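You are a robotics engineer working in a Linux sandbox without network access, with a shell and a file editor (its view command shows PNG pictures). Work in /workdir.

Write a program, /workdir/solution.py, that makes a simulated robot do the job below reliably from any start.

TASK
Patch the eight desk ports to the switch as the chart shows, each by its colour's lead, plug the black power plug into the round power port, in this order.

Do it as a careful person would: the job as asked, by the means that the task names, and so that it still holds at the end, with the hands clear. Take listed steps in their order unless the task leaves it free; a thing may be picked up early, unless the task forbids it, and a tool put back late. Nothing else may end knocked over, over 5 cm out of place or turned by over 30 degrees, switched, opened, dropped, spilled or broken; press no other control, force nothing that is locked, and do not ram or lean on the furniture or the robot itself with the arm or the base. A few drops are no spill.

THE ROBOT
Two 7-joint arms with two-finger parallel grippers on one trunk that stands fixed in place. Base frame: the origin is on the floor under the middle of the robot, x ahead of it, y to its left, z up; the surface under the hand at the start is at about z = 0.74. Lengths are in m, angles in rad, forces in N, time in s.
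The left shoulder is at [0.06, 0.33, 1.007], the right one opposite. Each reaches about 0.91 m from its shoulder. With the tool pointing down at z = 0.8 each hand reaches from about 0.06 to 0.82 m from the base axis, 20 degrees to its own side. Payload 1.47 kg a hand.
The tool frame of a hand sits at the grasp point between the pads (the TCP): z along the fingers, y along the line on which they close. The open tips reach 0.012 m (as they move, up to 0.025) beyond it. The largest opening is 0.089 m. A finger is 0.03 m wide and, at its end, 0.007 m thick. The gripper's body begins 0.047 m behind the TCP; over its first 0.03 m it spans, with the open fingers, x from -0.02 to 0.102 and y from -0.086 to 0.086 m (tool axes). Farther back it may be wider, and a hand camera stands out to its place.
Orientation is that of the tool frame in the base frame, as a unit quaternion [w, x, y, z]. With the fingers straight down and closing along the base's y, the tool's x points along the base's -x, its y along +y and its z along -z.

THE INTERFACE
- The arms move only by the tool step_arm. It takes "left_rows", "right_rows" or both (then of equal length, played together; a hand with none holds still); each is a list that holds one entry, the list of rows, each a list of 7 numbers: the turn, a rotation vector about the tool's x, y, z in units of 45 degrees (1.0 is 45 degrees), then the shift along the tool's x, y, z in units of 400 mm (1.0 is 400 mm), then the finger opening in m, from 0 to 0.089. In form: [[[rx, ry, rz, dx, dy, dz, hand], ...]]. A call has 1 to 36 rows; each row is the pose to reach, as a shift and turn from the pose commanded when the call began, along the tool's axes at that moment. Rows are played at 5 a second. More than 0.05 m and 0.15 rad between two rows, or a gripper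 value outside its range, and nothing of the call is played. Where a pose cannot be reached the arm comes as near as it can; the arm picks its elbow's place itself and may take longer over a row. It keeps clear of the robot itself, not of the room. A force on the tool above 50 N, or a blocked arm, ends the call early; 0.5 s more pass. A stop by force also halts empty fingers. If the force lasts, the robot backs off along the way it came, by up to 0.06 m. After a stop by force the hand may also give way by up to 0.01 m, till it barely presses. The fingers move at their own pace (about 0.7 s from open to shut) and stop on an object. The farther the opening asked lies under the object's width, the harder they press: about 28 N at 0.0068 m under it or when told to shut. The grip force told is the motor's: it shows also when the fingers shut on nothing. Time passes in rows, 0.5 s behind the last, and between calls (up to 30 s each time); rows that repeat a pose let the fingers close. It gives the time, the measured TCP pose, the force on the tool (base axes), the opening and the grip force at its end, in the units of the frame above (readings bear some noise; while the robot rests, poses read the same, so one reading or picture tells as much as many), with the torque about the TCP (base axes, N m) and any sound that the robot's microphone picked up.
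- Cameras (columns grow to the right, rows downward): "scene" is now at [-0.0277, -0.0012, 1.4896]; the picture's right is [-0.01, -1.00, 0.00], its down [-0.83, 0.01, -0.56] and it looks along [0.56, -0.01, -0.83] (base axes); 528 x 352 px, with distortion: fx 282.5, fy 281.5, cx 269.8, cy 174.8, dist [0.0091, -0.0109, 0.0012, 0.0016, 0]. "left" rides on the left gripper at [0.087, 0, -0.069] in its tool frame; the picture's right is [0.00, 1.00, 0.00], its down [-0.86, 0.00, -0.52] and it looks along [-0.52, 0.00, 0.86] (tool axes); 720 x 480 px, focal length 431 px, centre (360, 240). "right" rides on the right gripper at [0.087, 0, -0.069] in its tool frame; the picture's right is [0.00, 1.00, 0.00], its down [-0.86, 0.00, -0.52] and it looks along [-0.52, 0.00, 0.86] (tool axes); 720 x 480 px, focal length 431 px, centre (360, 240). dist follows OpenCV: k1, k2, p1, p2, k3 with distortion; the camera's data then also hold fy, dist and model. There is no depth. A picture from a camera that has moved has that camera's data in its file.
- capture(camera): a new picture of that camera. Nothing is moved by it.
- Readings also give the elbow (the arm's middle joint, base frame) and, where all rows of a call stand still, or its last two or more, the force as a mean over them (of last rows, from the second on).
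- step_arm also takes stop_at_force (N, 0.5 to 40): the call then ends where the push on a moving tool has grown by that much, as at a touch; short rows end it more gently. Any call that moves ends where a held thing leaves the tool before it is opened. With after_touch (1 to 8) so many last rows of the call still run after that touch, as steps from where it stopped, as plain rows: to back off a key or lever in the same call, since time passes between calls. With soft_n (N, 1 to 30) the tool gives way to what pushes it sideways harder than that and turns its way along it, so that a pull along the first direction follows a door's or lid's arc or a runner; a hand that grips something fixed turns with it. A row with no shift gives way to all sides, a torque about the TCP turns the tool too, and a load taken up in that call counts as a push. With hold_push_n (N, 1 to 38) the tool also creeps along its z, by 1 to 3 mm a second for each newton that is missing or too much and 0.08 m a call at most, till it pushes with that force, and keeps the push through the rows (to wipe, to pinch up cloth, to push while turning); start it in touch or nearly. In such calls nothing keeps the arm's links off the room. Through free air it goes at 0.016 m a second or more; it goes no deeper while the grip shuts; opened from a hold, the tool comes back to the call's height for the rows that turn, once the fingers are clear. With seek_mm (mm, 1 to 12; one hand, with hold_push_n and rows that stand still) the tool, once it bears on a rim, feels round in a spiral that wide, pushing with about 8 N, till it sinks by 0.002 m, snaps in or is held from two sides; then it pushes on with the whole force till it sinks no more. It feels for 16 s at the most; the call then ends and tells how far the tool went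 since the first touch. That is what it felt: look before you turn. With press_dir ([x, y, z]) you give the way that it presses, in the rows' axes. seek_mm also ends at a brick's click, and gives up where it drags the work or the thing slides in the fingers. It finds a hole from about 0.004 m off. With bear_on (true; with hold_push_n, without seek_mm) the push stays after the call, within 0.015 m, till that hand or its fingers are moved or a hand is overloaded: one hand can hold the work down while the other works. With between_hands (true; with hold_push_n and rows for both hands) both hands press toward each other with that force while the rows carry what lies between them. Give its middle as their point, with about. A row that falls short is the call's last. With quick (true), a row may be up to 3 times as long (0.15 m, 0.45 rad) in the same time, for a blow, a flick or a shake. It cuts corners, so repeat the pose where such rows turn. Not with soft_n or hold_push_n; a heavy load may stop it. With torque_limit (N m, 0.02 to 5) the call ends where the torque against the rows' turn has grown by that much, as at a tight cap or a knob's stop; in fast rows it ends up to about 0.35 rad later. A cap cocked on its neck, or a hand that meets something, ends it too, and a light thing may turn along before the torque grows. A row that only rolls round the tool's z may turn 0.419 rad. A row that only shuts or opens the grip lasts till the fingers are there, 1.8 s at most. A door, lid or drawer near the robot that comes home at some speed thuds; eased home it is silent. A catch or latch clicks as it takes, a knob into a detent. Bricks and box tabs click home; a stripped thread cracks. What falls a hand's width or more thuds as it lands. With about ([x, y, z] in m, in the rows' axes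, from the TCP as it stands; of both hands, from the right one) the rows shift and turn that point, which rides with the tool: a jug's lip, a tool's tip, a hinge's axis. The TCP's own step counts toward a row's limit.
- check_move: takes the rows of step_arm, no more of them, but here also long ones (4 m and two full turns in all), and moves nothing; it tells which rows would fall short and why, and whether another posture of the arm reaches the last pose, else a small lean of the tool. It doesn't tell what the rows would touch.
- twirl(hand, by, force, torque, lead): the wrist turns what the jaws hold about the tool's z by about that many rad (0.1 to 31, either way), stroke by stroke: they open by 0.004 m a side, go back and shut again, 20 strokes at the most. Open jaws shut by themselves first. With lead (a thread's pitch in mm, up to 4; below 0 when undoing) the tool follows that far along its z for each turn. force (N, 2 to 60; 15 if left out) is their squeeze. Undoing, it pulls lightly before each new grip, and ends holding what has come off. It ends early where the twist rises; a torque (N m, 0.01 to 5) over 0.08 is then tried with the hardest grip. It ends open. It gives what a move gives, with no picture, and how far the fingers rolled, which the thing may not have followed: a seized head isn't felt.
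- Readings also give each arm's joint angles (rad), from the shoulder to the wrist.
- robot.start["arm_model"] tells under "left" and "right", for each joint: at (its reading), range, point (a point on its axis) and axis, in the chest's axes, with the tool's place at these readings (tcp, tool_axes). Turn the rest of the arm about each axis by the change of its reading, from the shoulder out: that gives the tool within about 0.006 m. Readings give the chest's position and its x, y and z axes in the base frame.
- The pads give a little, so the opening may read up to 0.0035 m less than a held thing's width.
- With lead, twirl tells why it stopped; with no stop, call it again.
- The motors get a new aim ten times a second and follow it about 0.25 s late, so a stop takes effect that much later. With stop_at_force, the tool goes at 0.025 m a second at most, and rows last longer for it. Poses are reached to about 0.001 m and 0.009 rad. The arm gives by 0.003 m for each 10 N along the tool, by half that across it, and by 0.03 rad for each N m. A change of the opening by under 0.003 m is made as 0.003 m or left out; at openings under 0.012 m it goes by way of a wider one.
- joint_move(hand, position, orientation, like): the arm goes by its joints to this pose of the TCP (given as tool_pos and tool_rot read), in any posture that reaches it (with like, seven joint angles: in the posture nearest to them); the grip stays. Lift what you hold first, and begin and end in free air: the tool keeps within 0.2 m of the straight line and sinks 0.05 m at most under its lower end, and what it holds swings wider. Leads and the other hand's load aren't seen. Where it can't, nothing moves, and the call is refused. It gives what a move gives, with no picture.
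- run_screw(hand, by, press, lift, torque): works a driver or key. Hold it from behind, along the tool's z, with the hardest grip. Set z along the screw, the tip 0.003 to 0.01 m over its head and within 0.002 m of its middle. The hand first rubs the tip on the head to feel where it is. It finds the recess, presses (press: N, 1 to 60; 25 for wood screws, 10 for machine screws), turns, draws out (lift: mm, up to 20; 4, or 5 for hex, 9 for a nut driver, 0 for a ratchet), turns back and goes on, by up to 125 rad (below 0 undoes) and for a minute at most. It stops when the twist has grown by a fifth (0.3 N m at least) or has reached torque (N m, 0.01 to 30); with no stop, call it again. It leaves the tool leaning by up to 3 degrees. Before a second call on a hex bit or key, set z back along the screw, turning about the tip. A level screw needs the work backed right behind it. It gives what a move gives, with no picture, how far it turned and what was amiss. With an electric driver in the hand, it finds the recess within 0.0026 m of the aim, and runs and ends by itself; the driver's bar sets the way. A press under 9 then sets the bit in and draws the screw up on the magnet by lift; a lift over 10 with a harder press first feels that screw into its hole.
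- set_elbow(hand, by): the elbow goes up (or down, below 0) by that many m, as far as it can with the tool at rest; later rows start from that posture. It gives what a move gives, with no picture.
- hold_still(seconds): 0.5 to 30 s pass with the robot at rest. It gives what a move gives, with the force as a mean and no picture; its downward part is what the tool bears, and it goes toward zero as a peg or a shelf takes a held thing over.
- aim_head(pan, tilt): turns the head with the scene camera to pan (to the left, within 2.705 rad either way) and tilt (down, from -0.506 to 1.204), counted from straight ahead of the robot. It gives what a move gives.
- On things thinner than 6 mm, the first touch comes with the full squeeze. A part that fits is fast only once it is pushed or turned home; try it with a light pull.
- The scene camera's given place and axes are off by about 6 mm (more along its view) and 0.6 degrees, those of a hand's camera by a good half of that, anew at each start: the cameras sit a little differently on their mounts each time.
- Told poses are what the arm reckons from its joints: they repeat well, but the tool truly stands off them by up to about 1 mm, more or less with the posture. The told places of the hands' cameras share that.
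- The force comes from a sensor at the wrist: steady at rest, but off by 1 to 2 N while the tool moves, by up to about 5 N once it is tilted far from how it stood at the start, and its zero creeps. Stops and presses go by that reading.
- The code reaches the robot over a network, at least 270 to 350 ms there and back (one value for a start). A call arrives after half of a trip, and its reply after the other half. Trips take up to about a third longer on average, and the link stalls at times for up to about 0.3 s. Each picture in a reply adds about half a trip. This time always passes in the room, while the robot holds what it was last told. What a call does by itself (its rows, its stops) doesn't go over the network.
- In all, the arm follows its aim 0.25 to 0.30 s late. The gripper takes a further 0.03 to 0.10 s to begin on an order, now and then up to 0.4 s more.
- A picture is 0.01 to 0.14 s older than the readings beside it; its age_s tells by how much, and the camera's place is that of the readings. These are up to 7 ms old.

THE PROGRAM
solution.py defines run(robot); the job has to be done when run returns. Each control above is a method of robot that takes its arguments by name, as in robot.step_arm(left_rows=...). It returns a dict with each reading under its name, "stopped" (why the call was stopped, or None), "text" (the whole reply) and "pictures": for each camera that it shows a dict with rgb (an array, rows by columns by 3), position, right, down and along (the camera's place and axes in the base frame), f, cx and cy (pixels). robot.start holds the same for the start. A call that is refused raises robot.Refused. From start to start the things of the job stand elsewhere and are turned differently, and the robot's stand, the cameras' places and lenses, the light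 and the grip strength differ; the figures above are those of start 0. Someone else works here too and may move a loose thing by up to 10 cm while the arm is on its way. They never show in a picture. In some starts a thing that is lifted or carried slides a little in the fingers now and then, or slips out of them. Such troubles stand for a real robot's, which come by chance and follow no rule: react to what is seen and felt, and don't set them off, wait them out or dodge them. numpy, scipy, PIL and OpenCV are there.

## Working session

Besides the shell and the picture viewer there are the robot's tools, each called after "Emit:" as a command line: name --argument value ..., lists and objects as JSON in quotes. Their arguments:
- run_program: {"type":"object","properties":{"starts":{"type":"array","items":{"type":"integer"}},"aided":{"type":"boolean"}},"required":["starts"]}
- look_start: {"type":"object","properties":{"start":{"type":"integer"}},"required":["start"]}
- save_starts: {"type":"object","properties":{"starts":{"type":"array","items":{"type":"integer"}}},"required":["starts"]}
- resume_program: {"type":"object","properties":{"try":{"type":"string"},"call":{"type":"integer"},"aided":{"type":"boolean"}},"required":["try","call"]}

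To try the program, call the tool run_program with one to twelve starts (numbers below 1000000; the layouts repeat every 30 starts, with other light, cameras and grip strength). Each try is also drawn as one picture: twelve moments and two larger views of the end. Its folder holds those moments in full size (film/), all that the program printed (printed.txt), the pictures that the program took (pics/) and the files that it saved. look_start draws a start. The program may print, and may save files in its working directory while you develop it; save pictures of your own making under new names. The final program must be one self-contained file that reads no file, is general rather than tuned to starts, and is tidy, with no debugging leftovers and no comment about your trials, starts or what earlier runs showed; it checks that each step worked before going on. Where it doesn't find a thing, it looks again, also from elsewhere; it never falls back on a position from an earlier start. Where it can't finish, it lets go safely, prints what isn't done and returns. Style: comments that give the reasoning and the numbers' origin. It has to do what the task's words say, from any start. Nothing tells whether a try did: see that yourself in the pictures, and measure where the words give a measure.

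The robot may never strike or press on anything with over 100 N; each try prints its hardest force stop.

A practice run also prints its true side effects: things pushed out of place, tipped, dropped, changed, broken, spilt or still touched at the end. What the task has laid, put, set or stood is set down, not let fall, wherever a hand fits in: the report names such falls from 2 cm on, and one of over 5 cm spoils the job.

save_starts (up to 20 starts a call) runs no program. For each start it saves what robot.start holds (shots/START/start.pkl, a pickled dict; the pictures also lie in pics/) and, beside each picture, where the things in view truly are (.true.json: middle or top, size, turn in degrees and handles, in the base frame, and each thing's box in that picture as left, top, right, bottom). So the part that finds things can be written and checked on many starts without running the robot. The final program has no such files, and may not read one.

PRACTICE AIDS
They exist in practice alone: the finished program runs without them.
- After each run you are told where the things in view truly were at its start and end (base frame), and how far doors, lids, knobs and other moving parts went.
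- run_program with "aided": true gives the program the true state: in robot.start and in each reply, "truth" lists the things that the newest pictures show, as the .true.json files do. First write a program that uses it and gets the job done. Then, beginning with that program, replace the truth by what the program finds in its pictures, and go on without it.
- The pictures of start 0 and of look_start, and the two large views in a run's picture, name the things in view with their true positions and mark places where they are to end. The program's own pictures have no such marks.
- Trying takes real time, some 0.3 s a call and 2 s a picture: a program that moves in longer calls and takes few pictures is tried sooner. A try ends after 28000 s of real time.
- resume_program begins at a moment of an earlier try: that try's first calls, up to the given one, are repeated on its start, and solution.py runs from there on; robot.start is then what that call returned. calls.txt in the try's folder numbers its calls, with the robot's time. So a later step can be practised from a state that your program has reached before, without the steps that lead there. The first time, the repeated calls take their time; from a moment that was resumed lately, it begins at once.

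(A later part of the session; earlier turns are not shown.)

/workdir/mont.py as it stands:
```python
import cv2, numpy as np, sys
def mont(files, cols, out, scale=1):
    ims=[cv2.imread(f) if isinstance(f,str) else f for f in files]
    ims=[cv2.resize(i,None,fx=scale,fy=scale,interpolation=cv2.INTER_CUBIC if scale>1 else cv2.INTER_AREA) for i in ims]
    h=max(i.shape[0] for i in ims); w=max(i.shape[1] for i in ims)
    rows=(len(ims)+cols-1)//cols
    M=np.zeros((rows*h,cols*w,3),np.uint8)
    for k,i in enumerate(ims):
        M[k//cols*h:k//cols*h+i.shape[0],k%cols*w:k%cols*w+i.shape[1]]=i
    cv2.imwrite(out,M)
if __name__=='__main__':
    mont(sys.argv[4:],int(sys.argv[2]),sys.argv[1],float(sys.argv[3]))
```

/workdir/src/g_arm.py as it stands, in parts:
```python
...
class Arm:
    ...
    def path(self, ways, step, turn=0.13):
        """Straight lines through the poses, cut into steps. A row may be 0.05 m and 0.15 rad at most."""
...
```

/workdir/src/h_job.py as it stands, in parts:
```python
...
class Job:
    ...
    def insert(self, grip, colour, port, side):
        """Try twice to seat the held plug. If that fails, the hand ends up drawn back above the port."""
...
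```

Emit:
run_program --starts '[211,212,215,216,217,218,220,221,223,224,236,239]' --aided false

```text
start 211: the program ran to its end; ended at 1132 s after 449 calls; force stops 0; side effects: none; picture: runs/027_start211/film.png
truly, at the start (base frame, m): red patch lead middle [0.579, 0.345, 0.743]; red plug middle [0.699, 0.375, 0.746], turned -84.0 degrees; red plug middle [0.703, 0.342, 0.746], turned -84.0 degrees; yellow patch lead middle [0.433, 0.081, 0.742]; yellow plug middle [0.536, 0.148, 0.746], turned -64.0 degrees; yellow plug middle [0.55, 0.119, 0.746], turned -64.0 degrees; green patch lead middle [0.42, 0.47, 0.743]; green plug middle [0.543, 0.457, 0.746], turned -103.0 degrees; green plug middle [0.535, 0.425, 0.746], turned -103.0 degrees; blue patch lead middle [0.424, 0.263, 0.742]; blue plug middle [0.545, 0.29, 0.746], turned -85.0 degrees; blue plug middle [0.548, 0.257, 0.746], turned -85.0 degrees; orange patch lead middle [0.555, -0.275, 0.743]; orange plug middle [0.678, -0.27, 0.746], turned -95.0 degrees; orange plug middle [0.675, -0.303, 0.746], turned -95.0 degrees; purple patch lead middle [0.543, -0.415, 0.743]
truly, at the end (base frame, m): red patch lead middle [0.55, 0.138, 0.773]; red plug middle [0.695, 0.12, 0.825], turned -90.0 degrees; red plug middle [0.59, 0.06, 0.772], turned -91.0 degrees; yellow patch lead middle [0.583, 0.051, 0.769]; yellow plug middle [0.695, 0.091, 0.825], turned -91.0 degrees; yellow plug middle [0.59, 0.12, 0.772], turned -89.0 degrees; green patch lead middle [0.55, 0.094, 0.779]; green plug middle [0.695, 0.06, 0.825], turned -90.0 degrees; green plug middle [0.59, 0.03, 0.772], turned -90.0 degrees; blue patch lead middle [0.552, 0.036, 0.772]; blue plug middle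 [0.59, 0.091, 0.772], turned -91.0 degrees; blue plug middle [0.695, 0.03, 0.825], turned -89.0 degrees; orange patch lead middle [0.546, 0.013, 0.772]; orange plug middle [0.695, 0.001, 0.825], turned -92.0 degrees; orange plug middle [0.59, -0.06, 0.772], turned -90.0 degrees; purple patch lead middle [0.554, -0.069, 0.781]
All eight leads and the power plug are in.

start 212: the program ran to its end; ended at 1137 s after 441 calls; force stops 0; side effects: none; picture: runs/027_start212/film.png
truly, at the start (base frame, m): red patch lead middle [0.559, 0.284, 0.743]; red plug middle [0.675, 0.325, 0.746], turned -78.0 degrees; red plug middle [0.682, 0.293, 0.746], turned -78.0 degrees; yellow patch lead middle [0.414, 0.216, 0.743]; yellow plug middle [0.534, 0.243, 0.746], turned -81.0 degrees; yellow plug middle [0.536, 0.215, 0.746], turned -83.0 degrees; green patch lead middle [0.464, 0.462, 0.743]; green plug middle [0.584, 0.49, 0.746], turned -85.0 degrees; green plug middle [0.587, 0.457, 0.746], turned -85.0 degrees; blue patch lead middle [0.442, 0.368, 0.743]; blue plug middle [0.565, 0.363, 0.746], turned -100.0 degrees; blue plug middle [0.559, 0.331, 0.746], turned -100.0 degrees; orange patch lead middle [0.416, -0.204, 0.743]; orange plug middle [0.538, -0.219, 0.746], turned -105.0 degrees; orange plug middle [0.53, -0.251, 0.746], turned -105.0 degrees; purple patch lead middle [0.509, -0.406, 0.743]
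truly, at the end (base frame, m): red patch lead middle [0.5, 0.188, 0.772]; red plug middle [0.645, 0.17, 0.825], turned -90.0 degrees; red plug middle [0.54, 0.11, 0.772], turned -91.0 degrees; yellow patch lead middle [0.534, 0.094, 0.772]; yellow plug middle [0.645, 0.14, 0.825], turned -90.0 degrees; yellow plug middle [0.54, 0.17, 0.772], turned -89.0 degrees; green patch lead middle [0.502, 0.148, 0.779]; green plug middle [0.645, 0.11, 0.825], turned -90.0 degrees; green plug middle [0.54, 0.081, 0.772], turned -92.0 degrees; blue patch lead middle [0.5, 0.072, 0.772]; blue plug middle [0.54, 0.14, 0.772], turned -90.0 degrees; blue plug middle [0.644, 0.08, 0.825], turned -88.0 degrees; orange patch lead middle [0.498, 0.061, 0.769]; orange plug middle [0.645, 0.051, 0.825], turned -91.0 degrees; orange plug middle [0.54, -0.01, 0.772], turned -90.0 degrees; purple patch lead middle [0.504, -0.017, 0.778]
All eight leads and the power plug are in.

start 215: the program ran to its end; ended at 879 s after 352 calls; force stops 0; side effects: none; picture: runs/027_start215/film.png
truly, at the start (base frame, m): red patch lead middle [0.392, 0.464, 0.742]; red plug middle [0.513, 0.489, 0.746], turned -87.0 degrees; red plug middle [0.515, 0.456, 0.746], turned -89.0 degrees; yellow patch lead middle [0.393, 0.385, 0.744]; yellow plug middle [0.511, 0.338, 0.746], turned -121.0 degrees; yellow plug middle [0.487, 0.312, 0.746], turned -115.0 degrees; green patch lead middle [0.51, 0.525, 0.743]; green plug middle [0.632, 0.538, 0.746], turned -87.0 degrees; green plug middle [0.633, 0.505, 0.746], turned -87.0 degrees; blue patch lead middle [0.349, 0.41, 0.744]; blue plug middle [0.473, 0.439, 0.747], turned -115.0 degrees; blue plug middle [0.466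, 0.393, 0.747], turned -6.0 degrees; orange patch lead middle [0.5, -0.214, 0.743]; orange plug middle [0.619, -0.18, 0.746], turned -81.0 degrees; orange plug middle [0.622, -0.213, 0.746], turned -85.0 degrees; purple patch lead middle [0.539, -0.376, 0.743]
truly, at the end (base frame, m): red patch lead middle [0.392, 0.464, 0.742]; red plug middle [0.513, 0.489, 0.746], turned -87.0 degrees; red plug middle [0.515, 0.457, 0.746], turned -89.0 degrees; yellow patch lead middle [0.511, 0.181, 0.774]; yellow plug middle [0.645, 0.19, 0.825], turned -90.0 degrees; yellow plug middle [0.54, 0.22, 0.772], turned -91.0 degrees; green patch lead middle [0.51, 0.525, 0.743]; green plug middle [0.632, 0.538, 0.746], turned -87.0 degrees; green plug middle [0.633, 0.505, 0.746], turned -87.0 degrees; blue patch lead middle [0.545, 0.221, 0.773]; blue plug middle [0.619, 0.36, 0.748], turned 57.0 degrees; blue plug middle [0.645, 0.131, 0.825], turned 88.0 degrees; orange patch lead middle [0.5, -0.214, 0.743]; orange plug middle [0.619, -0.18, 0.746], turned -81.0 degrees; orange plug middle [0.622, -0.213, 0.746], turned -85.0 degrees; purple patch lead middle [0.539, -0.376, 0.743]
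Giving up: the left hand is caught in a lead
Not plugged in: the red lead, the orange lead, the green lead, the blue lead, the purple lead, the pink lead, the power plug

start 216: the program ran to its end; ended at 1224 s after 458 calls; force stops 0; side effects: none; picture: runs/027_start216/film.png
truly, at the start (base frame, m): red patch lead middle [0.383, 0.486, 0.742]; red plug middle [0.505, 0.468, 0.746], turned -106.0 degrees; red plug middle [0.495, 0.436, 0.746], turned -106.0 degrees; yellow patch lead middle [0.407, 0.327, 0.742]; yellow plug middle [0.529, 0.345, 0.746], turned -89.0 degrees; yellow plug middle [0.529, 0.312, 0.746], turned -89.0 degrees; green patch lead middle [0.62, 0.476, 0.743]; green plug middle [0.743, 0.464, 0.746], turned -103.0 degrees; green plug middle [0.736, 0.431, 0.746], turned -103.0 degrees; blue patch lead middle [0.557, 0.385, 0.743]; blue plug middle [0.673, 0.422, 0.746], turned -76.0 degrees; blue plug middle [0.681, 0.39, 0.746], turned -76.0 degrees; orange patch lead middle [0.476, -0.171, 0.743]; orange plug middle [0.599, -0.175, 0.746], turned -100.0 degrees; orange plug middle [0.594, -0.208, 0.746], turned -100.0 degrees; purple patch lead middle [0.418, -0.395, 0.743]
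truly, at the end (base frame, m): red patch lead middle [0.499, 0.198, 0.775]; red plug middle [0.645, 0.22, 0.825], turned -89.0 degrees; red plug middle [0.54, 0.16, 0.772], turned -91.0 degrees; yellow patch lead middle [0.525, 0.143, 0.778]; yellow plug middle [0.645, 0.19, 0.825], turned -89.0 degrees; yellow plug middle [0.54, 0.22, 0.772], turned -90.0 degrees; green patch lead middle [0.501, 0.197, 0.782]; green plug middle [0.645, 0.16, 0.825], turned -90.0 degrees; green plug middle [0.54, 0.13, 0.772], turned -92.0 degrees; blue patch lead middle [0.497, 0.14, 0.775]; blue plug middle [0.54, 0.19, 0.772], turned -91.0 degrees; blue plug middle [0.645, 0.13, 0.825], turned -90.0 degrees; orange patch lead middle [0.499, 0.111, 0.769]; orange plug middle [0.645, 0.1, 0.825], turned -91.0 degrees; orange plug middle [0.54, 0.04, 0.772], turned -90.0 degrees; purple patch lead middle [0.503, 0.032, 0.78]
All eight leads and the power plug are in.

start 217: the program ran to its end; ended at 1121 s after 441 calls; force stops 0; side effects: none; picture: runs/027_start217/film.png
truly, at the start (base frame, m): red patch lead middle [0.621, 0.42, 0.743]; red plug middle [0.73, 0.402, 0.746], turned -83.0 degrees; red plug middle [0.734, 0.37, 0.746], turned -83.0 degrees; yellow patch lead middle [0.465, 0.291, 0.743]; yellow plug middle [0.586, 0.311, 0.746], turned -88.0 degrees; yellow plug middle [0.587, 0.278, 0.746], turned -88.0 degrees; green patch lead middle [0.503, 0.586, 0.743]; green plug middle [0.622, 0.554, 0.746], turned -112.0 degrees; green plug middle [0.61, 0.524, 0.746], turned -112.0 degrees; blue patch lead middle [0.532, 0.392, 0.743]; blue plug middle [0.656, 0.386, 0.746], turned -100.0 degrees; blue plug middle [0.65, 0.354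, 0.746], turned -100.0 degrees; orange patch lead middle [0.463, -0.247, 0.743]; orange plug middle [0.561, -0.172, 0.746], turned -61.0 degrees; orange plug middle [0.577, -0.201, 0.746], turned -61.0 degrees; purple patch lead middle [0.443, -0.42, 0.742]
truly, at the end (base frame, m): red patch lead middle [0.574, 0.261, 0.775]; red plug middle [0.695, 0.22, 0.825], turned -90.0 degrees; red plug middle [0.59, 0.16, 0.772], turned -91.0 degrees; yellow patch lead middle [0.583, 0.152, 0.769]; yellow plug middle [0.695, 0.19, 0.825], turned -89.0 degrees; yellow plug middle [0.59, 0.22, 0.772], turned -90.0 degrees; green patch lead middle [0.551, 0.196, 0.78]; green plug middle [0.695, 0.16, 0.825], turned -90.0 degrees; green plug middle [0.589, 0.131, 0.772], turned -92.0 degrees; blue patch lead middle [0.549, 0.139, 0.773]; blue plug middle [0.59, 0.19, 0.772], turned -90.0 degrees; blue plug middle [0.695, 0.13, 0.825], turned -91.0 degrees; orange patch lead middle [0.549, 0.117, 0.77]; orange plug middle [0.695, 0.1, 0.825], turned -91.0 degrees; orange plug middle [0.59, 0.04, 0.772], turned -90.0 degrees; purple patch lead middle [0.552, 0.034, 0.778]
All eight leads and the power plug are in.

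start 218: the program ran to its end; ended at 1089 s after 429 calls; force stops 0; side effects: none; picture: runs/027_start218/film.png
truly, at the start (base frame, m): red patch lead middle [0.541, 0.389, 0.743]; red plug middle [0.665, 0.403, 0.746], turned -96.0 degrees; red plug middle [0.662, 0.37, 0.746], turned -96.0 degrees; yellow patch lead middle [0.346, 0.183, 0.742]; yellow plug middle [0.457, 0.237, 0.746], turned -72.0 degrees; yellow plug middle [0.467, 0.206, 0.746], turned -72.0 degrees; green patch lead middle [0.432, 0.448, 0.743]; green plug middle [0.555, 0.449, 0.746], turned -97.0 degrees; green plug middle [0.551, 0.417, 0.746], turned -97.0 degrees; blue patch lead middle [0.512, 0.26, 0.743]; blue plug middle [0.619, 0.284, 0.746], turned -59.0 degrees; blue plug middle [0.636, 0.256, 0.746], turned -59.0 degrees; orange patch lead middle [0.329, -0.281, 0.742]; orange plug middle [0.452, -0.276, 0.746], turned -95.0 degrees; orange plug middle [0.449, -0.309, 0.746], turned -95.0 degrees; purple patch lead middle [0.322, -0.408, 0.742]
truly, at the end (base frame, m): red patch lead middle [0.448, 0.135, 0.772]; red plug middle [0.595, 0.12, 0.825], turned -90.0 degrees; red plug middle [0.49, 0.06, 0.772], turned -91.0 degrees; yellow patch lead middle [0.477, 0.044, 0.778]; yellow plug middle [0.595, 0.09, 0.825], turned -90.0 degrees; yellow plug middle [0.49, 0.12, 0.772], turned -89.0 degrees; green patch lead middle [0.452, 0.096, 0.778]; green plug middle [0.595, 0.06, 0.825], turned -90.0 degrees; green plug middle [0.49, 0.03, 0.772], turned -91.0 degrees; blue patch lead middle [0.451, 0.03, 0.774]; blue plug middle [0.49, 0.09, 0.772], turned -91.0 degrees; blue plug middle [0.595, 0.03, 0.825], turned -89.0 degrees; orange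 patch lead middle [0.453, 0.01, 0.766]; orange plug middle [0.595, 0.001, 0.825], turned -91.0 degrees; orange plug middle [0.49, -0.06, 0.772], turned -90.0 degrees; purple patch lead middle [0.455, -0.067, 0.776]
All eight leads and the power plug are in.

start 220: the program ran to its end; ended at 1299 s after 479 calls; force stops 0; side effects: none; picture: runs/027_start220/film.png
truly, at the start (base frame, m): red patch lead middle [0.624, 0.374, 0.743]; red plug middle [0.742, 0.354, 0.746], turned -99.0 degrees; red plug middle [0.737, 0.321, 0.746], turned -99.0 degrees; yellow patch lead middle [0.516, 0.256, 0.743]; yellow plug middle [0.635, 0.288, 0.746], turned -82.0 degrees; yellow plug middle [0.639, 0.256, 0.746], turned -82.0 degrees; green patch lead middle [0.639, 0.442, 0.743]; green plug middle [0.765, 0.444, 0.746], turned -96.0 degrees; green plug middle [0.757, 0.413, 0.746], turned -99.0 degrees; blue patch lead middle [0.558, 0.416, 0.744]; blue plug middle [0.678, 0.402, 0.746], turned -104.0 degrees; blue plug middle [0.674, 0.369, 0.746], turned -105.0 degrees; orange patch lead middle [0.424, -0.223, 0.742]; orange plug middle [0.547, -0.229, 0.746], turned -100.0 degrees; orange plug middle [0.542, -0.261, 0.746], turned -100.0 degrees; purple patch lead middle [0.544, -0.462, 0.743]
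truly, at the end (base frame, m): red patch lead middle [0.561, 0.182, 0.782]; red plug middle [0.695, 0.17, 0.825], turned -90.0 degrees; red plug middle [0.59, 0.11, 0.772], turned -90.0 degrees; yellow patch lead middle [0.577, 0.095, 0.777]; yellow plug middle [0.695, 0.14, 0.825], turned -90.0 degrees; yellow plug middle [0.59, 0.17, 0.772], turned -91.0 degrees; green patch lead middle [0.547, 0.142, 0.783]; green plug middle [0.695, 0.11, 0.825], turned -90.0 degrees; green plug middle [0.59, 0.08, 0.772], turned -92.0 degrees; blue patch lead middle [0.555, 0.137, 0.776]; blue plug middle [0.59, 0.14, 0.772], turned -90.0 degrees; blue plug middle [0.695, 0.08, 0.825], turned -90.0 degrees; orange patch lead middle [0.558, 0.064, 0.768]; orange plug middle [0.695, 0.05, 0.825], turned -90.0 degrees; orange plug middle [0.59, -0.01, 0.772], turned -90.0 degrees; purple patch lead middle [0.553, -0.017, 0.778]
All eight leads and the power plug are in.

start 221: the program ran to its end; ended at 1240 s after 472 calls; force stops 0; side effects: none; picture: runs/027_start221/film.png
truly, at the start (base frame, m): red patch lead middle [0.529, 0.389, 0.744]; red plug middle [0.645, 0.428, 0.746], turned -82.0 degrees; red plug middle [0.653, 0.397, 0.746], turned -76.0 degrees; yellow patch lead middle [0.448, 0.236, 0.742]; yellow plug middle [0.567, 0.268, 0.746], turned -83.0 degrees; yellow plug middle [0.571, 0.235, 0.746], turned -83.0 degrees; green patch lead middle [0.472, 0.415, 0.744]; green plug middle [0.571, 0.49, 0.746], turned -56.0 degrees; green plug middle [0.58, 0.47, 0.746], turned -60.0 degrees; blue patch lead middle [0.617, 0.369, 0.743]; blue plug middle [0.734, 0.328, 0.746], turned -118.0 degrees; blue plug middle [0.718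, 0.299, 0.746], turned -116.0 degrees; orange patch lead middle [0.481, -0.17, 0.743]; orange plug middle [0.586, -0.234, 0.746], turned -133.0 degrees; orange plug middle [0.564, -0.26, 0.746], turned -123.0 degrees; purple patch lead middle [0.509, -0.401, 0.744]
truly, at the end (base frame, m): red patch lead middle [0.549, 0.122, 0.785]; red plug middle [0.695, 0.17, 0.825], turned -89.0 degrees; red plug middle [0.59, 0.11, 0.772], turned -89.0 degrees; yellow patch lead middle [0.564, 0.097, 0.779]; yellow plug middle [0.695, 0.14, 0.825], turned -89.0 degrees; yellow plug middle [0.59, 0.17, 0.772], turned -90.0 degrees; green patch lead middle [0.56, 0.122, 0.773]; green plug middle [0.695, 0.11, 0.825], turned -90.0 degrees; green plug middle [0.59, 0.08, 0.772], turned -89.0 degrees; blue patch lead middle [0.553, 0.133, 0.79]; blue plug middle [0.59, 0.14, 0.772], turned -90.0 degrees; blue plug middle [0.695, 0.08, 0.825], turned -91.0 degrees; orange patch lead middle [0.541, 0.015, 0.773]; orange plug middle [0.695, 0.05, 0.825], turned -88.0 degrees; orange plug middle [0.59, -0.01, 0.772], turned -88.0 degrees; purple patch lead middle [0.568, -0.02, 0.787]
All eight leads and the power plug are in.

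start 223: the program ran to its end; ended at 2689 s after 1188 calls; force stops 0; side effects: none; picture: runs/027_start223/film.png
truly, at the start (base frame, m): red patch lead middle [0.458, 0.344, 0.743]; red plug middle [0.576, 0.381, 0.746], turned -79.0 degrees; red plug middle [0.581, 0.348, 0.746], turned -82.0 degrees; yellow patch lead middle [0.295, 0.199, 0.742]; yellow plug middle [0.408, 0.15, 0.746], turned -121.0 degrees; yellow plug middle [0.391, 0.122, 0.746], turned -121.0 degrees; green patch lead middle [0.408, 0.432, 0.743]; green plug middle [0.531, 0.447, 0.746], turned -91.0 degrees; green plug middle [0.53, 0.414, 0.746], turned -91.0 degrees; blue patch lead middle [0.349, 0.305, 0.744]; blue plug middle [0.468, 0.342, 0.746], turned -76.0 degrees; blue plug middle [0.468, 0.318, 0.746], turned -79.0 degrees; orange patch lead middle [0.315, -0.212, 0.743]; orange plug middle [0.438, -0.219, 0.746], turned -100.0 degrees; orange plug middle [0.432, -0.251, 0.746], turned -101.0 degrees; purple patch lead middle [0.343, -0.325, 0.745]
truly, at the end (base frame, m): red patch lead middle [0.4, 0.187, 0.772]; red plug middle [0.545, 0.17, 0.825], turned -90.0 degrees; red plug middle [0.44, 0.11, 0.772], turned -90.0 degrees; yellow patch lead middle [0.43, 0.096, 0.774]; yellow plug middle [0.545, 0.14, 0.825], turned -89.0 degrees; yellow plug middle [0.44, 0.17, 0.772], turned -90.0 degrees; green patch lead middle [0.404, 0.119, 0.774]; green plug middle [0.545, 0.11, 0.825], turned -90.0 degrees; green plug middle [0.44, 0.08, 0.772], turned -90.0 degrees; blue patch lead middle [0.4, 0.072, 0.768]; blue plug middle [0.44, 0.141, 0.772], turned -92.0 degrees; blue plug middle [0.545, 0.08, 0.825], turned -91.0 degrees;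 orange patch lead middle [0.431, 0.049, 0.785]; orange plug middle [0.54, 0.05, 0.825], turned -89.0 degrees; orange plug middle [0.511, 0.063, 0.812], turned -152.0 degrees; purple patch lead middle [0.412, 0.005, 0.776]
Not plugged in: the orange lead, the power plug

start 224: the program ran to its end; ended at 1643 s after 602 calls; force stops 0; side effects: none; picture: runs/027_start224/film.png
truly, at the start (base frame, m): red patch lead middle [0.462, 0.57, 0.744]; red plug middle [0.575, 0.527, 0.746], turned -115.0 degrees; red plug middle [0.561, 0.498, 0.746], turned -115.0 degrees; yellow patch lead middle [0.306, 0.244, 0.743]; yellow plug middle [0.412, 0.305, 0.746], turned -68.0 degrees; yellow plug middle [0.425, 0.275, 0.746], turned -68.0 degrees; green patch lead middle [0.32, 0.574, 0.743]; green plug middle [0.441, 0.601, 0.746], turned -85.0 degrees; green plug middle [0.443, 0.568, 0.746], turned -85.0 degrees; blue patch lead middle [0.456, 0.484, 0.743]; blue plug middle [0.564, 0.425, 0.746], turned -127.0 degrees; blue plug middle [0.544, 0.398, 0.746], turned -127.0 degrees; orange patch lead middle [0.42, -0.161, 0.743]; orange plug middle [0.536, -0.119, 0.746], turned -78.0 degrees; orange plug middle [0.543, -0.151, 0.746], turned -78.0 degrees; purple patch lead middle [0.321, -0.395, 0.743]
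truly, at the end (base frame, m): red patch lead middle [0.4, 0.292, 0.772]; red plug middle [0.545, 0.27, 0.825], turned -90.0 degrees; red plug middle [0.44, 0.21, 0.772], turned -91.0 degrees; yellow patch lead middle [0.435, 0.194, 0.775]; yellow plug middle [0.545, 0.24, 0.825], turned -89.0 degrees; yellow plug middle [0.44, 0.27, 0.772], turned -90.0 degrees; green patch lead middle [0.403, 0.247, 0.778]; green plug middle [0.545, 0.21, 0.825], turned -90.0 degrees; green plug middle [0.439, 0.181, 0.772], turned -92.0 degrees; blue patch lead middle [0.401, 0.163, 0.77]; blue plug middle [0.44, 0.24, 0.772], turned -90.0 degrees; blue plug middle [0.544, 0.18, 0.825], turned -88.0 degrees; orange patch lead middle [0.404, 0.147, 0.768]; orange plug middle [0.545, 0.15, 0.825], turned -90.0 degrees; orange plug middle [0.44, 0.09, 0.772], turned -89.0 degrees; purple patch lead middle [0.402, 0.083, 0.781]
All eight leads and the power plug are in.

start 236: the program ran to its end; ended at 1539 s after 536 calls; force stops 0; side effects: none; picture: runs/027_start236/film.png
truly, at the start (base frame, m): red patch lead middle [0.322, 0.408, 0.743]; red plug middle [0.443, 0.383, 0.746], turned -110.0 degrees; red plug middle [0.432, 0.352, 0.746], turned -110.0 degrees; yellow patch lead middle [0.472, 0.225, 0.743]; yellow plug middle [0.597, 0.217, 0.746], turned -110.0 degrees; yellow plug middle [0.585, 0.186, 0.746], turned -110.0 degrees; green patch lead middle [0.475, 0.366, 0.746]; green plug middle [0.595, 0.343, 0.746], turned -108.0 degrees; green plug middle [0.585, 0.312, 0.746], turned -108.0 degrees; blue patch lead middle [0.294, 0.314, 0.743]; blue plug middle [0.417, 0.297, 0.746], turned -106.0 degrees; blue plug middle [0.408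, 0.265, 0.746], turned -106.0 degrees; orange patch lead middle [0.332, -0.27, 0.743]; orange plug middle [0.455, -0.278, 0.746], turned -101.0 degrees; orange plug middle [0.448, -0.31, 0.746], turned -101.0 degrees; purple patch lead middle [0.396, -0.445, 0.743]
truly, at the end (base frame, m): red patch lead middle [0.35, 0.137, 0.773]; red plug middle [0.495, 0.12, 0.825], turned -90.0 degrees; red plug middle [0.39, 0.06, 0.772], turned -91.0 degrees; yellow patch lead middle [0.369, 0.045, 0.779]; yellow plug middle [0.494, 0.09, 0.825], turned -88.0 degrees; yellow plug middle [0.39, 0.12, 0.772], turned -89.0 degrees; green patch lead middle [0.359, 0.075, 0.777]; green plug middle [0.495, 0.06, 0.825], turned -90.0 degrees; green plug middle [0.39, 0.03, 0.772], turned -89.0 degrees; blue patch lead middle [0.354, 0.024, 0.771]; blue plug middle [0.39, 0.091, 0.772], turned -91.0 degrees; blue plug middle [0.495, 0.03, 0.825], turned -90.0 degrees; orange patch lead middle [0.344, 0.003, 0.77]; orange plug middle [0.495, 0.0, 0.825], turned -90.0 degrees; orange plug middle [0.39, -0.06, 0.772], turned -90.0 degrees; purple patch lead middle [0.354, -0.069, 0.781]
All eight leads and the power plug are in.

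start 239: the program ran to its end; ended at 1534 s after 577 calls; force stops 0; side effects: none; picture: runs/027_start239/film.png
truly, at the start (base frame, m): red patch lead middle [0.617, 0.368, 0.743]; red plug middle [0.728, 0.401, 0.746], turned -66.0 degrees; red plug middle [0.742, 0.371, 0.746], turned -66.0 degrees; yellow patch lead middle [0.451, 0.332, 0.742]; yellow plug middle [0.573, 0.313, 0.746], turned -106.0 degrees; yellow plug middle [0.564, 0.281, 0.746], turned -106.0 degrees; green patch lead middle [0.536, 0.583, 0.743]; green plug middle [0.651, 0.539, 0.746], turned -118.0 degrees; green plug middle [0.635, 0.51, 0.746], turned -118.0 degrees; blue patch lead middle [0.54, 0.408, 0.743]; blue plug middle [0.664, 0.416, 0.746], turned -94.0 degrees; blue plug middle [0.661, 0.383, 0.746], turned -94.0 degrees; orange patch lead middle [0.482, -0.216, 0.744]; orange plug middle [0.596, -0.163, 0.746], turned -72.0 degrees; orange plug middle [0.6, -0.194, 0.746], turned -69.0 degrees; purple patch lead middle [0.427, -0.389, 0.742]
truly, at the end (base frame, m): red patch lead middle [0.559, 0.252, 0.771]; red plug middle [0.695, 0.22, 0.825], turned -90.0 degrees; red plug middle [0.59, 0.16, 0.772], turned -91.0 degrees; yellow patch lead middle [0.584, 0.143, 0.777]; yellow plug middle [0.695, 0.19, 0.825], turned -90.0 degrees; yellow plug middle [0.59, 0.22, 0.772], turned -89.0 degrees; green patch lead middle [0.572, 0.209, 0.795]; green plug middle [0.589, 0.131, 0.772], turned -92.0 degrees; green plug middle [0.695, 0.16, 0.825], turned -91.0 degrees; blue patch lead middle [0.557, 0.145, 0.783]; blue plug middle [0.59, 0.19, 0.772], turned -89.0 degrees; blue plug middle [0.694, 0.13, 0.825], turned -89.0 degrees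; orange patch lead middle [0.551, 0.094, 0.783]; orange plug middle [0.695, 0.1, 0.825], turned 88.0 degrees; orange plug middle [0.59, 0.04, 0.772], turned 91.0 degrees; purple patch lead middle [0.549, 0.034, 0.788]
All eight leads and the power plug are in.
```

```bash
cd /workdir; cp -r src dev/src_v6; cp solution.py dev/solution_v6.py; ls runs/027_start215 runs/027_start215/pics | head -30; ls runs/027_start215/pics | wc -l; tail -150 runs/027_start215/calls.txt | awk '{printf "%s:%s:%s ", $1,$2,substr($4,1,4)}'; echo; cat runs/027_start215/pics/$(ls runs/027_start215/pics | grep json | tail -1) | head -c 600
```

```text
runs/027_start215:
calls.txt
film
film.png
pics
printed.txt
solution.py

runs/027_start215/pics:
000_left.json
000_left.png
000_right.json
000_right.png
000_scene.json
000_scene.png
008_right.json
008_right.png
010_right.json
010_right.png
013_right.json
013_right.png
015_right.json
015_right.png
018_right.json
018_right.png
021_right.json
021_right.png
024_right.json
024_right.png
027_right.json
112
203:531.9:capt 204:534.6:step 205:538.9:step 206:540.0:step 207:541.9:step 208:543.4:step 209:544.7:step 210:546.7:step 211:548.0:step 212:552.9:step 213:563.4:step 214:573.9:step 215:574.3:chec 216:580.2:step 217:581.9:step 218:583.2:step 219:588.7:step 220:592.2:step 221:592.5:capt 222:595.7:step 223:596.1:capt 224:600.9:step 225:601.2:capt 226:604.4:step 227:608.6:step 228:609.7:step 229:611.6:step 230:612.9:step 231:614.2:step 232:616.3:step 233:617.6:step 234:618.8:step 235:620.1:step 236:621.6:step 237:626.5:step 238:637.0:step 239:647.5:step 240:647.9:chec 241:655.4:step 242:657.2:step 243:658.5:step 244:664.2:step 245:668.5:step 246:668.9:capt 247:672.6:step 248:673.0:capt 249:677.0:step 250:677.3:capt 251:680.2:step 252:684.5:step 253:685.6:step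 254:687.5:step 255:689.0:step 256:690.3:step 257:691.9:step 258:693.2:step 259:694.5:step 260:697.4:step 261:698.7:step 262:704.6:step 263:711.1:step 264:717.4:step 265:722.5:step 266:722.8:chec 267:723.2:chec 268:732.9:step 269:734.6:step 270:735.9:step 271:741.4:step 272:744.7:step 273:745.0:capt 274:748.8:step 275:749.1:capt 276:754.8:step 277:755.2:capt 278:757.2:step 279:761.4:step 280:763.3:step 281:764.6:step 282:773.1:step 283:774.5:step 284:780.0:step 285:781.6:step 286:782.7:step 287:784.0:step 288:785.1:step 289:786.2:step 290:787.7:step 291:789.4:step 292:790.8:step 293:792.1:step 294:793.6:step 295:794.9:step 296:796.4:step 297:797.7:step 298:798.8:step 299:801.1:step 300:802.4:step 301:803.6:step 302:805.1:step 303:806.8:step 304:807.9:step 305:810.3:step 306:812.0:step 307:813.1:step 308:815.0:step 309:816.2:step 310:817.5:step 311:819.8:step 312:820.9:step 313:822.2:step 314:823.8:step 315:824.9:step 316:826.0:step 317:828.4:step 318:829.5:step 319:831.2:step 320:832.8:step 321:833.9:step 322:835.0:step 323:836.1:step 324:837.4:step 325:838.5:step 326:839.9:step 327:841.0:step 328:842.5:step 329:843.7:step 330:844.9:step 331:846.4:step 332:848.1:step 333:849.4:step 334:851.8:step 335:853.0:step 336:854.1:step 337:855.6:step 338:856.8:step 339:858.0:step 340:860.2:step 341:861.3:step 342:862.6:step 343:864.9:step 344:865.9:step 345:867.0:step 346:869.4:step 347:871.0:step 348:872.2:step 349:873.7:step 350:875.0:step 351:876.1:step 352:878.4:step 
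{"position": [0.4925, 0.2842, 0.934], "right": [-0.8039, -0.5947, -0.0028], "down": [-0.5101, 0.6871, 0.5173], "along": [-0.3057, 0.4173, -0.8559], "f": 430.7, "cx": 360.0, "cy": 240.0, "age_s": 0.014}
```

View /workdir/runs/027_start215/film.png

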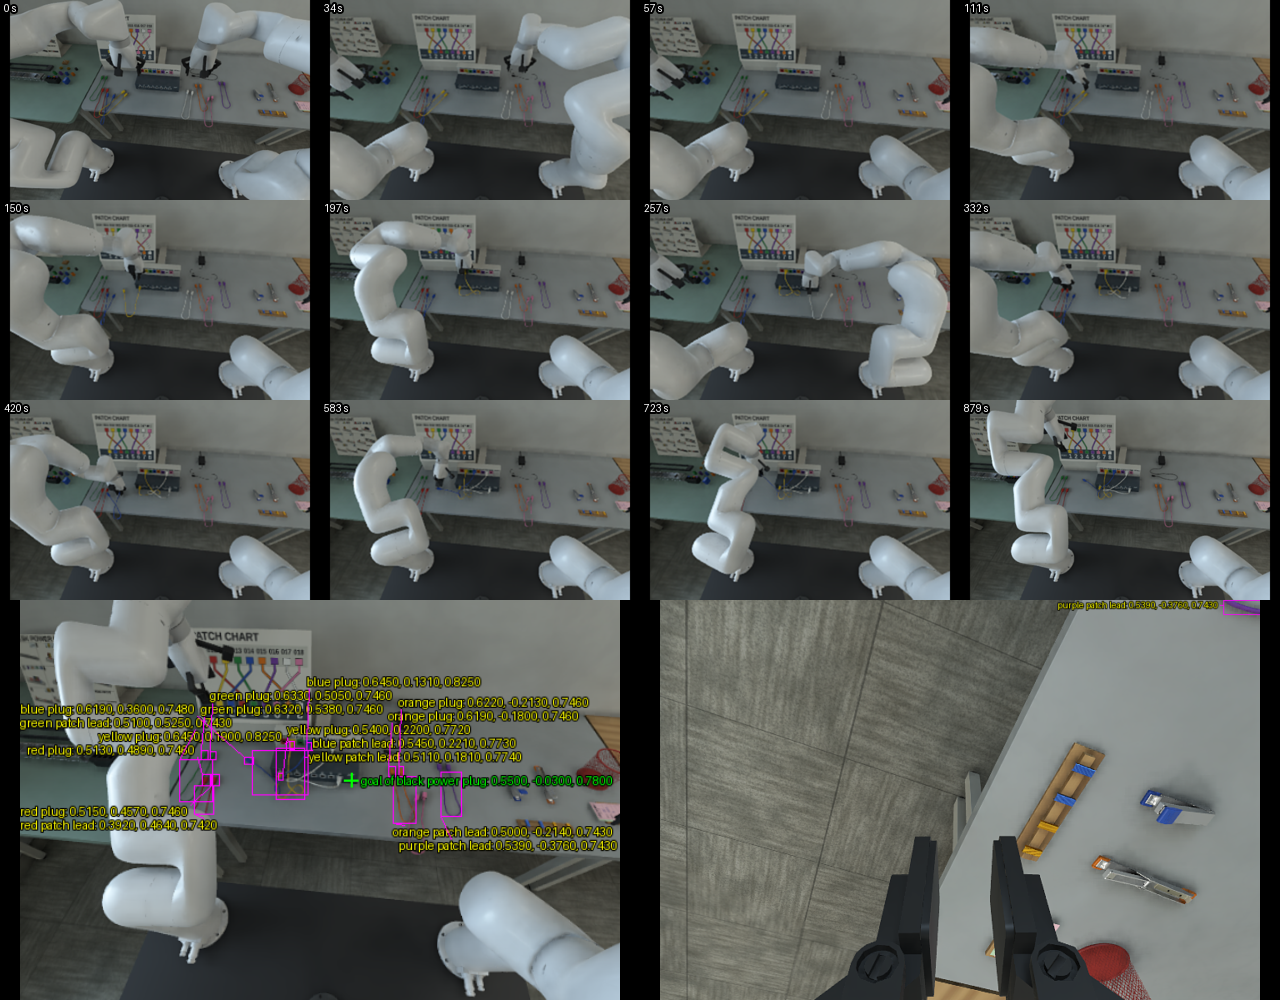

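```bash
cd /workdir; cat > pv.py <<'E'
import sys,glob,cv2,numpy as np,json
sys.path.insert(0,'/workdir')
from mont import mont
run,cols,scale=sys.argv[1],int(sys.argv[2]),float(sys.argv[3]); lo,hi=int(sys.argv[4]),int(sys.argv[5]); ims=[]
fs=sorted(glob.glob(f'/workdir/runs/{run}/pics/*.png'),key=lambda f:int(f.split('/')[-1].split('_')[0]))
for f in fs:
    n=int(f.split('/')[-1].split('_')[0])
    if lo<=n<=hi and 'scene' not in f:
        im=cv2.imread(f)[::-1,::-1].copy(); im=np.clip(im*min(2.0,150/np.median(im)),0,255).astype(np.uint8)
        cv2.putText(im,f.split('/')[-1][:-4],(5,40),0,1.3,(0,255,255),3); ims.append(im)
print(len(ims)); mont(ims,cols,'/workdir/v/a.png',scale)
E
python3 pv.py 027_start215 4 0.5 150 400; cp runs/027_start215/film/11_*.png v/b.png; ls runs/027_start223/pics | grep png | sort -n | awk -F_ '{printf "%s%s ",$1,substr($2,1,1)}'
```

```text
24
000l 000r 000s 008r 010r 013r 015r 018r 020r 023r 026r 031l 034l 036l 039l 042l 044l 047l 049l 052l 054l 060r 074r 077r 087r 100r 105l 115l 130l 134r 144r 149r 159r 161r 170r 181r 183r 194r 197r 199r 201r 212r 214r 226r 228r 236r 249l 251l 260l 270l 272l 281l 294r 297r 306r 320r 322r 324r 327r 329r 331r 333r 347r 349r 351r 353r 355r 364r 366r 368r 370r 372r 386r 388r 392r 394r 411r 413r 415r 419r 421r 425l 430l 432l 434l 440l 442l 450l 460l 462l 470l 483r 485r 495r 497r 504r 515r 517r 525r 543r 545r 554r 556r 565r 576r 578r 587r 599l 601l 609l 620l 622l 624l 631l 642r 646l 651l 653l 655l 657l 661r 665l 667l 671r 673r 677l 679l 681l 685r 687r 689r 694l 698l 702r 704r 706r 708r 712l 714l 716l 718l 720l 722l 726r 728r 730r 733r 737l 739l 741l 743l 745l 747l 751r 753r 755r 757r 761l 763l 765l 767l 769l 771l 776r 778r 780r 782r 786l 788l 790l 792l 794l 796l 800r 802r 804r 806r 810l 812l 814l 816l 818l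 821l 825r 827r 829r 831r 835l 837l 839l 841l 843l 847r 851l 855l 859r 861r 863r 865r 870l 872l 874l 876l 878l 880l 884r 886r 888r 890r 894l 896l 898l 900l 902l 904l 908r 910r 912r 916l 921l 925r 927r 929r 931r 935l 937l 939l 941l 943l 945l 949r 951r 953r 955r 959l 961l 963l 965l 967l 969l 974r 976r 978r 980r 984l 986l 988l 990l 992l 994l 998r 1000r 1002r 1004r 1008l 1010l 1012l 1014l 1016l 1018l 1022r 1024r 1026r 1029r 1033l 1035l 1037l 1039l 1041l 1045r 1049l 1053l 1057r 1059r 1061r 1063r 1067l 1069l 1071l 1073l 1075l 1077l 1081r 1083r 1086r 1088r 1092l 1094l 1096l 1098l 1100l 1102l 1106r 1108r 1110r 1112r 1116l 1118l 1120l 1122l 1124l 1126l 1132r 1134r 1136r 1138r 1142l 1144l 1146l 1149l 1151l 1153l 1157r 1159r 1161r 1163r 1167l 1169l 1171l 1173l 1175l 1177l 1181r 1183r 1185r 1187r 1191l 1193l 1195l 1197l 1199l 1201l 1205r 1207r 1209r 1211r 1216l 1218l 1220l 1222l 1224l 1226l 1230r 1232r 1234r 1236r 1240l 1242l 1244l 1246l 1248l 1252r 1256l 
```

View /workdir/v/a.png

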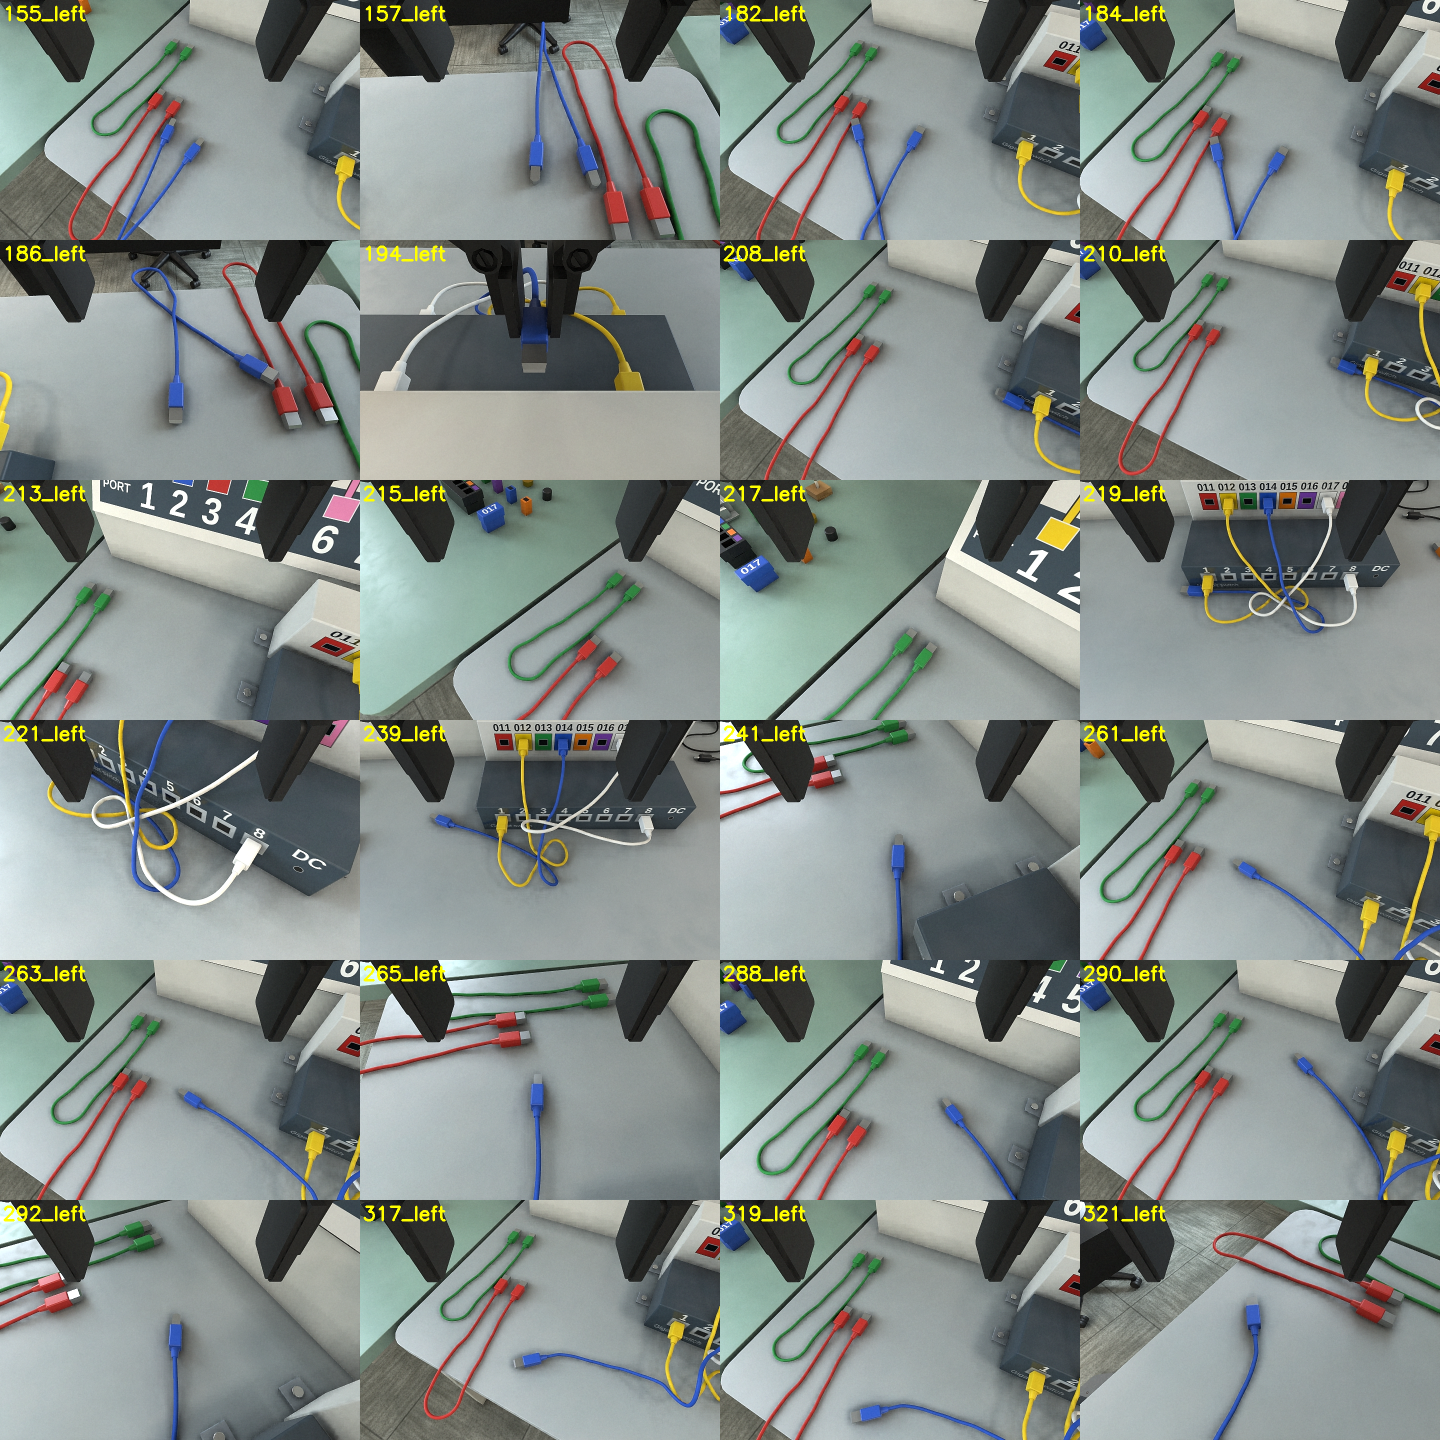

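View /workdir/runs/027_start223/film.png

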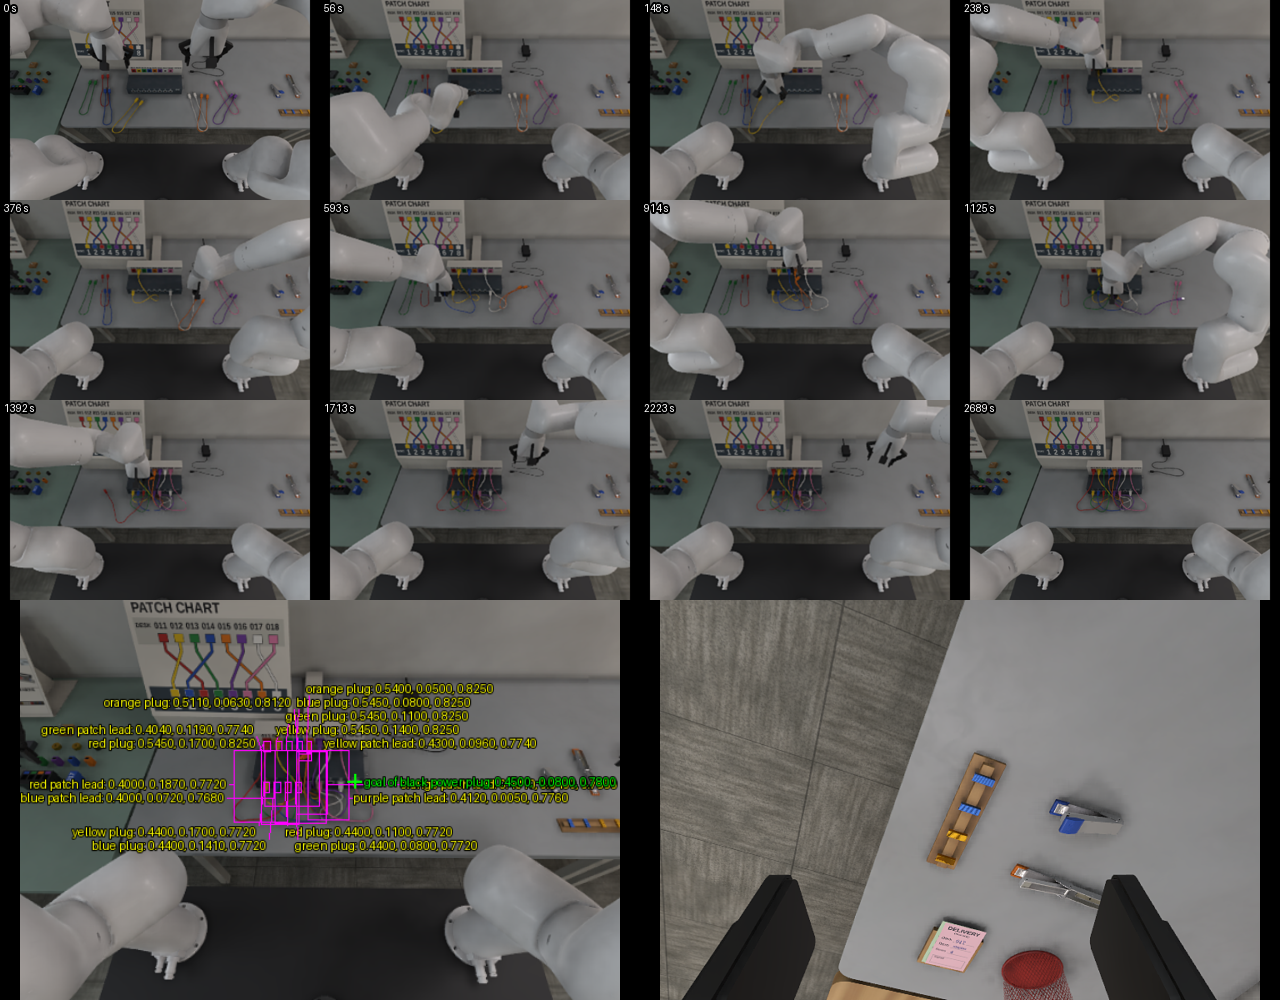

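```bash
cd /workdir; python3 pv.py 027_start223 5 0.45 194 236; cp v/a.png v/b.png;  python3 pv.py 027_start223 5 0.45 294 442
```

```text
9
35
```

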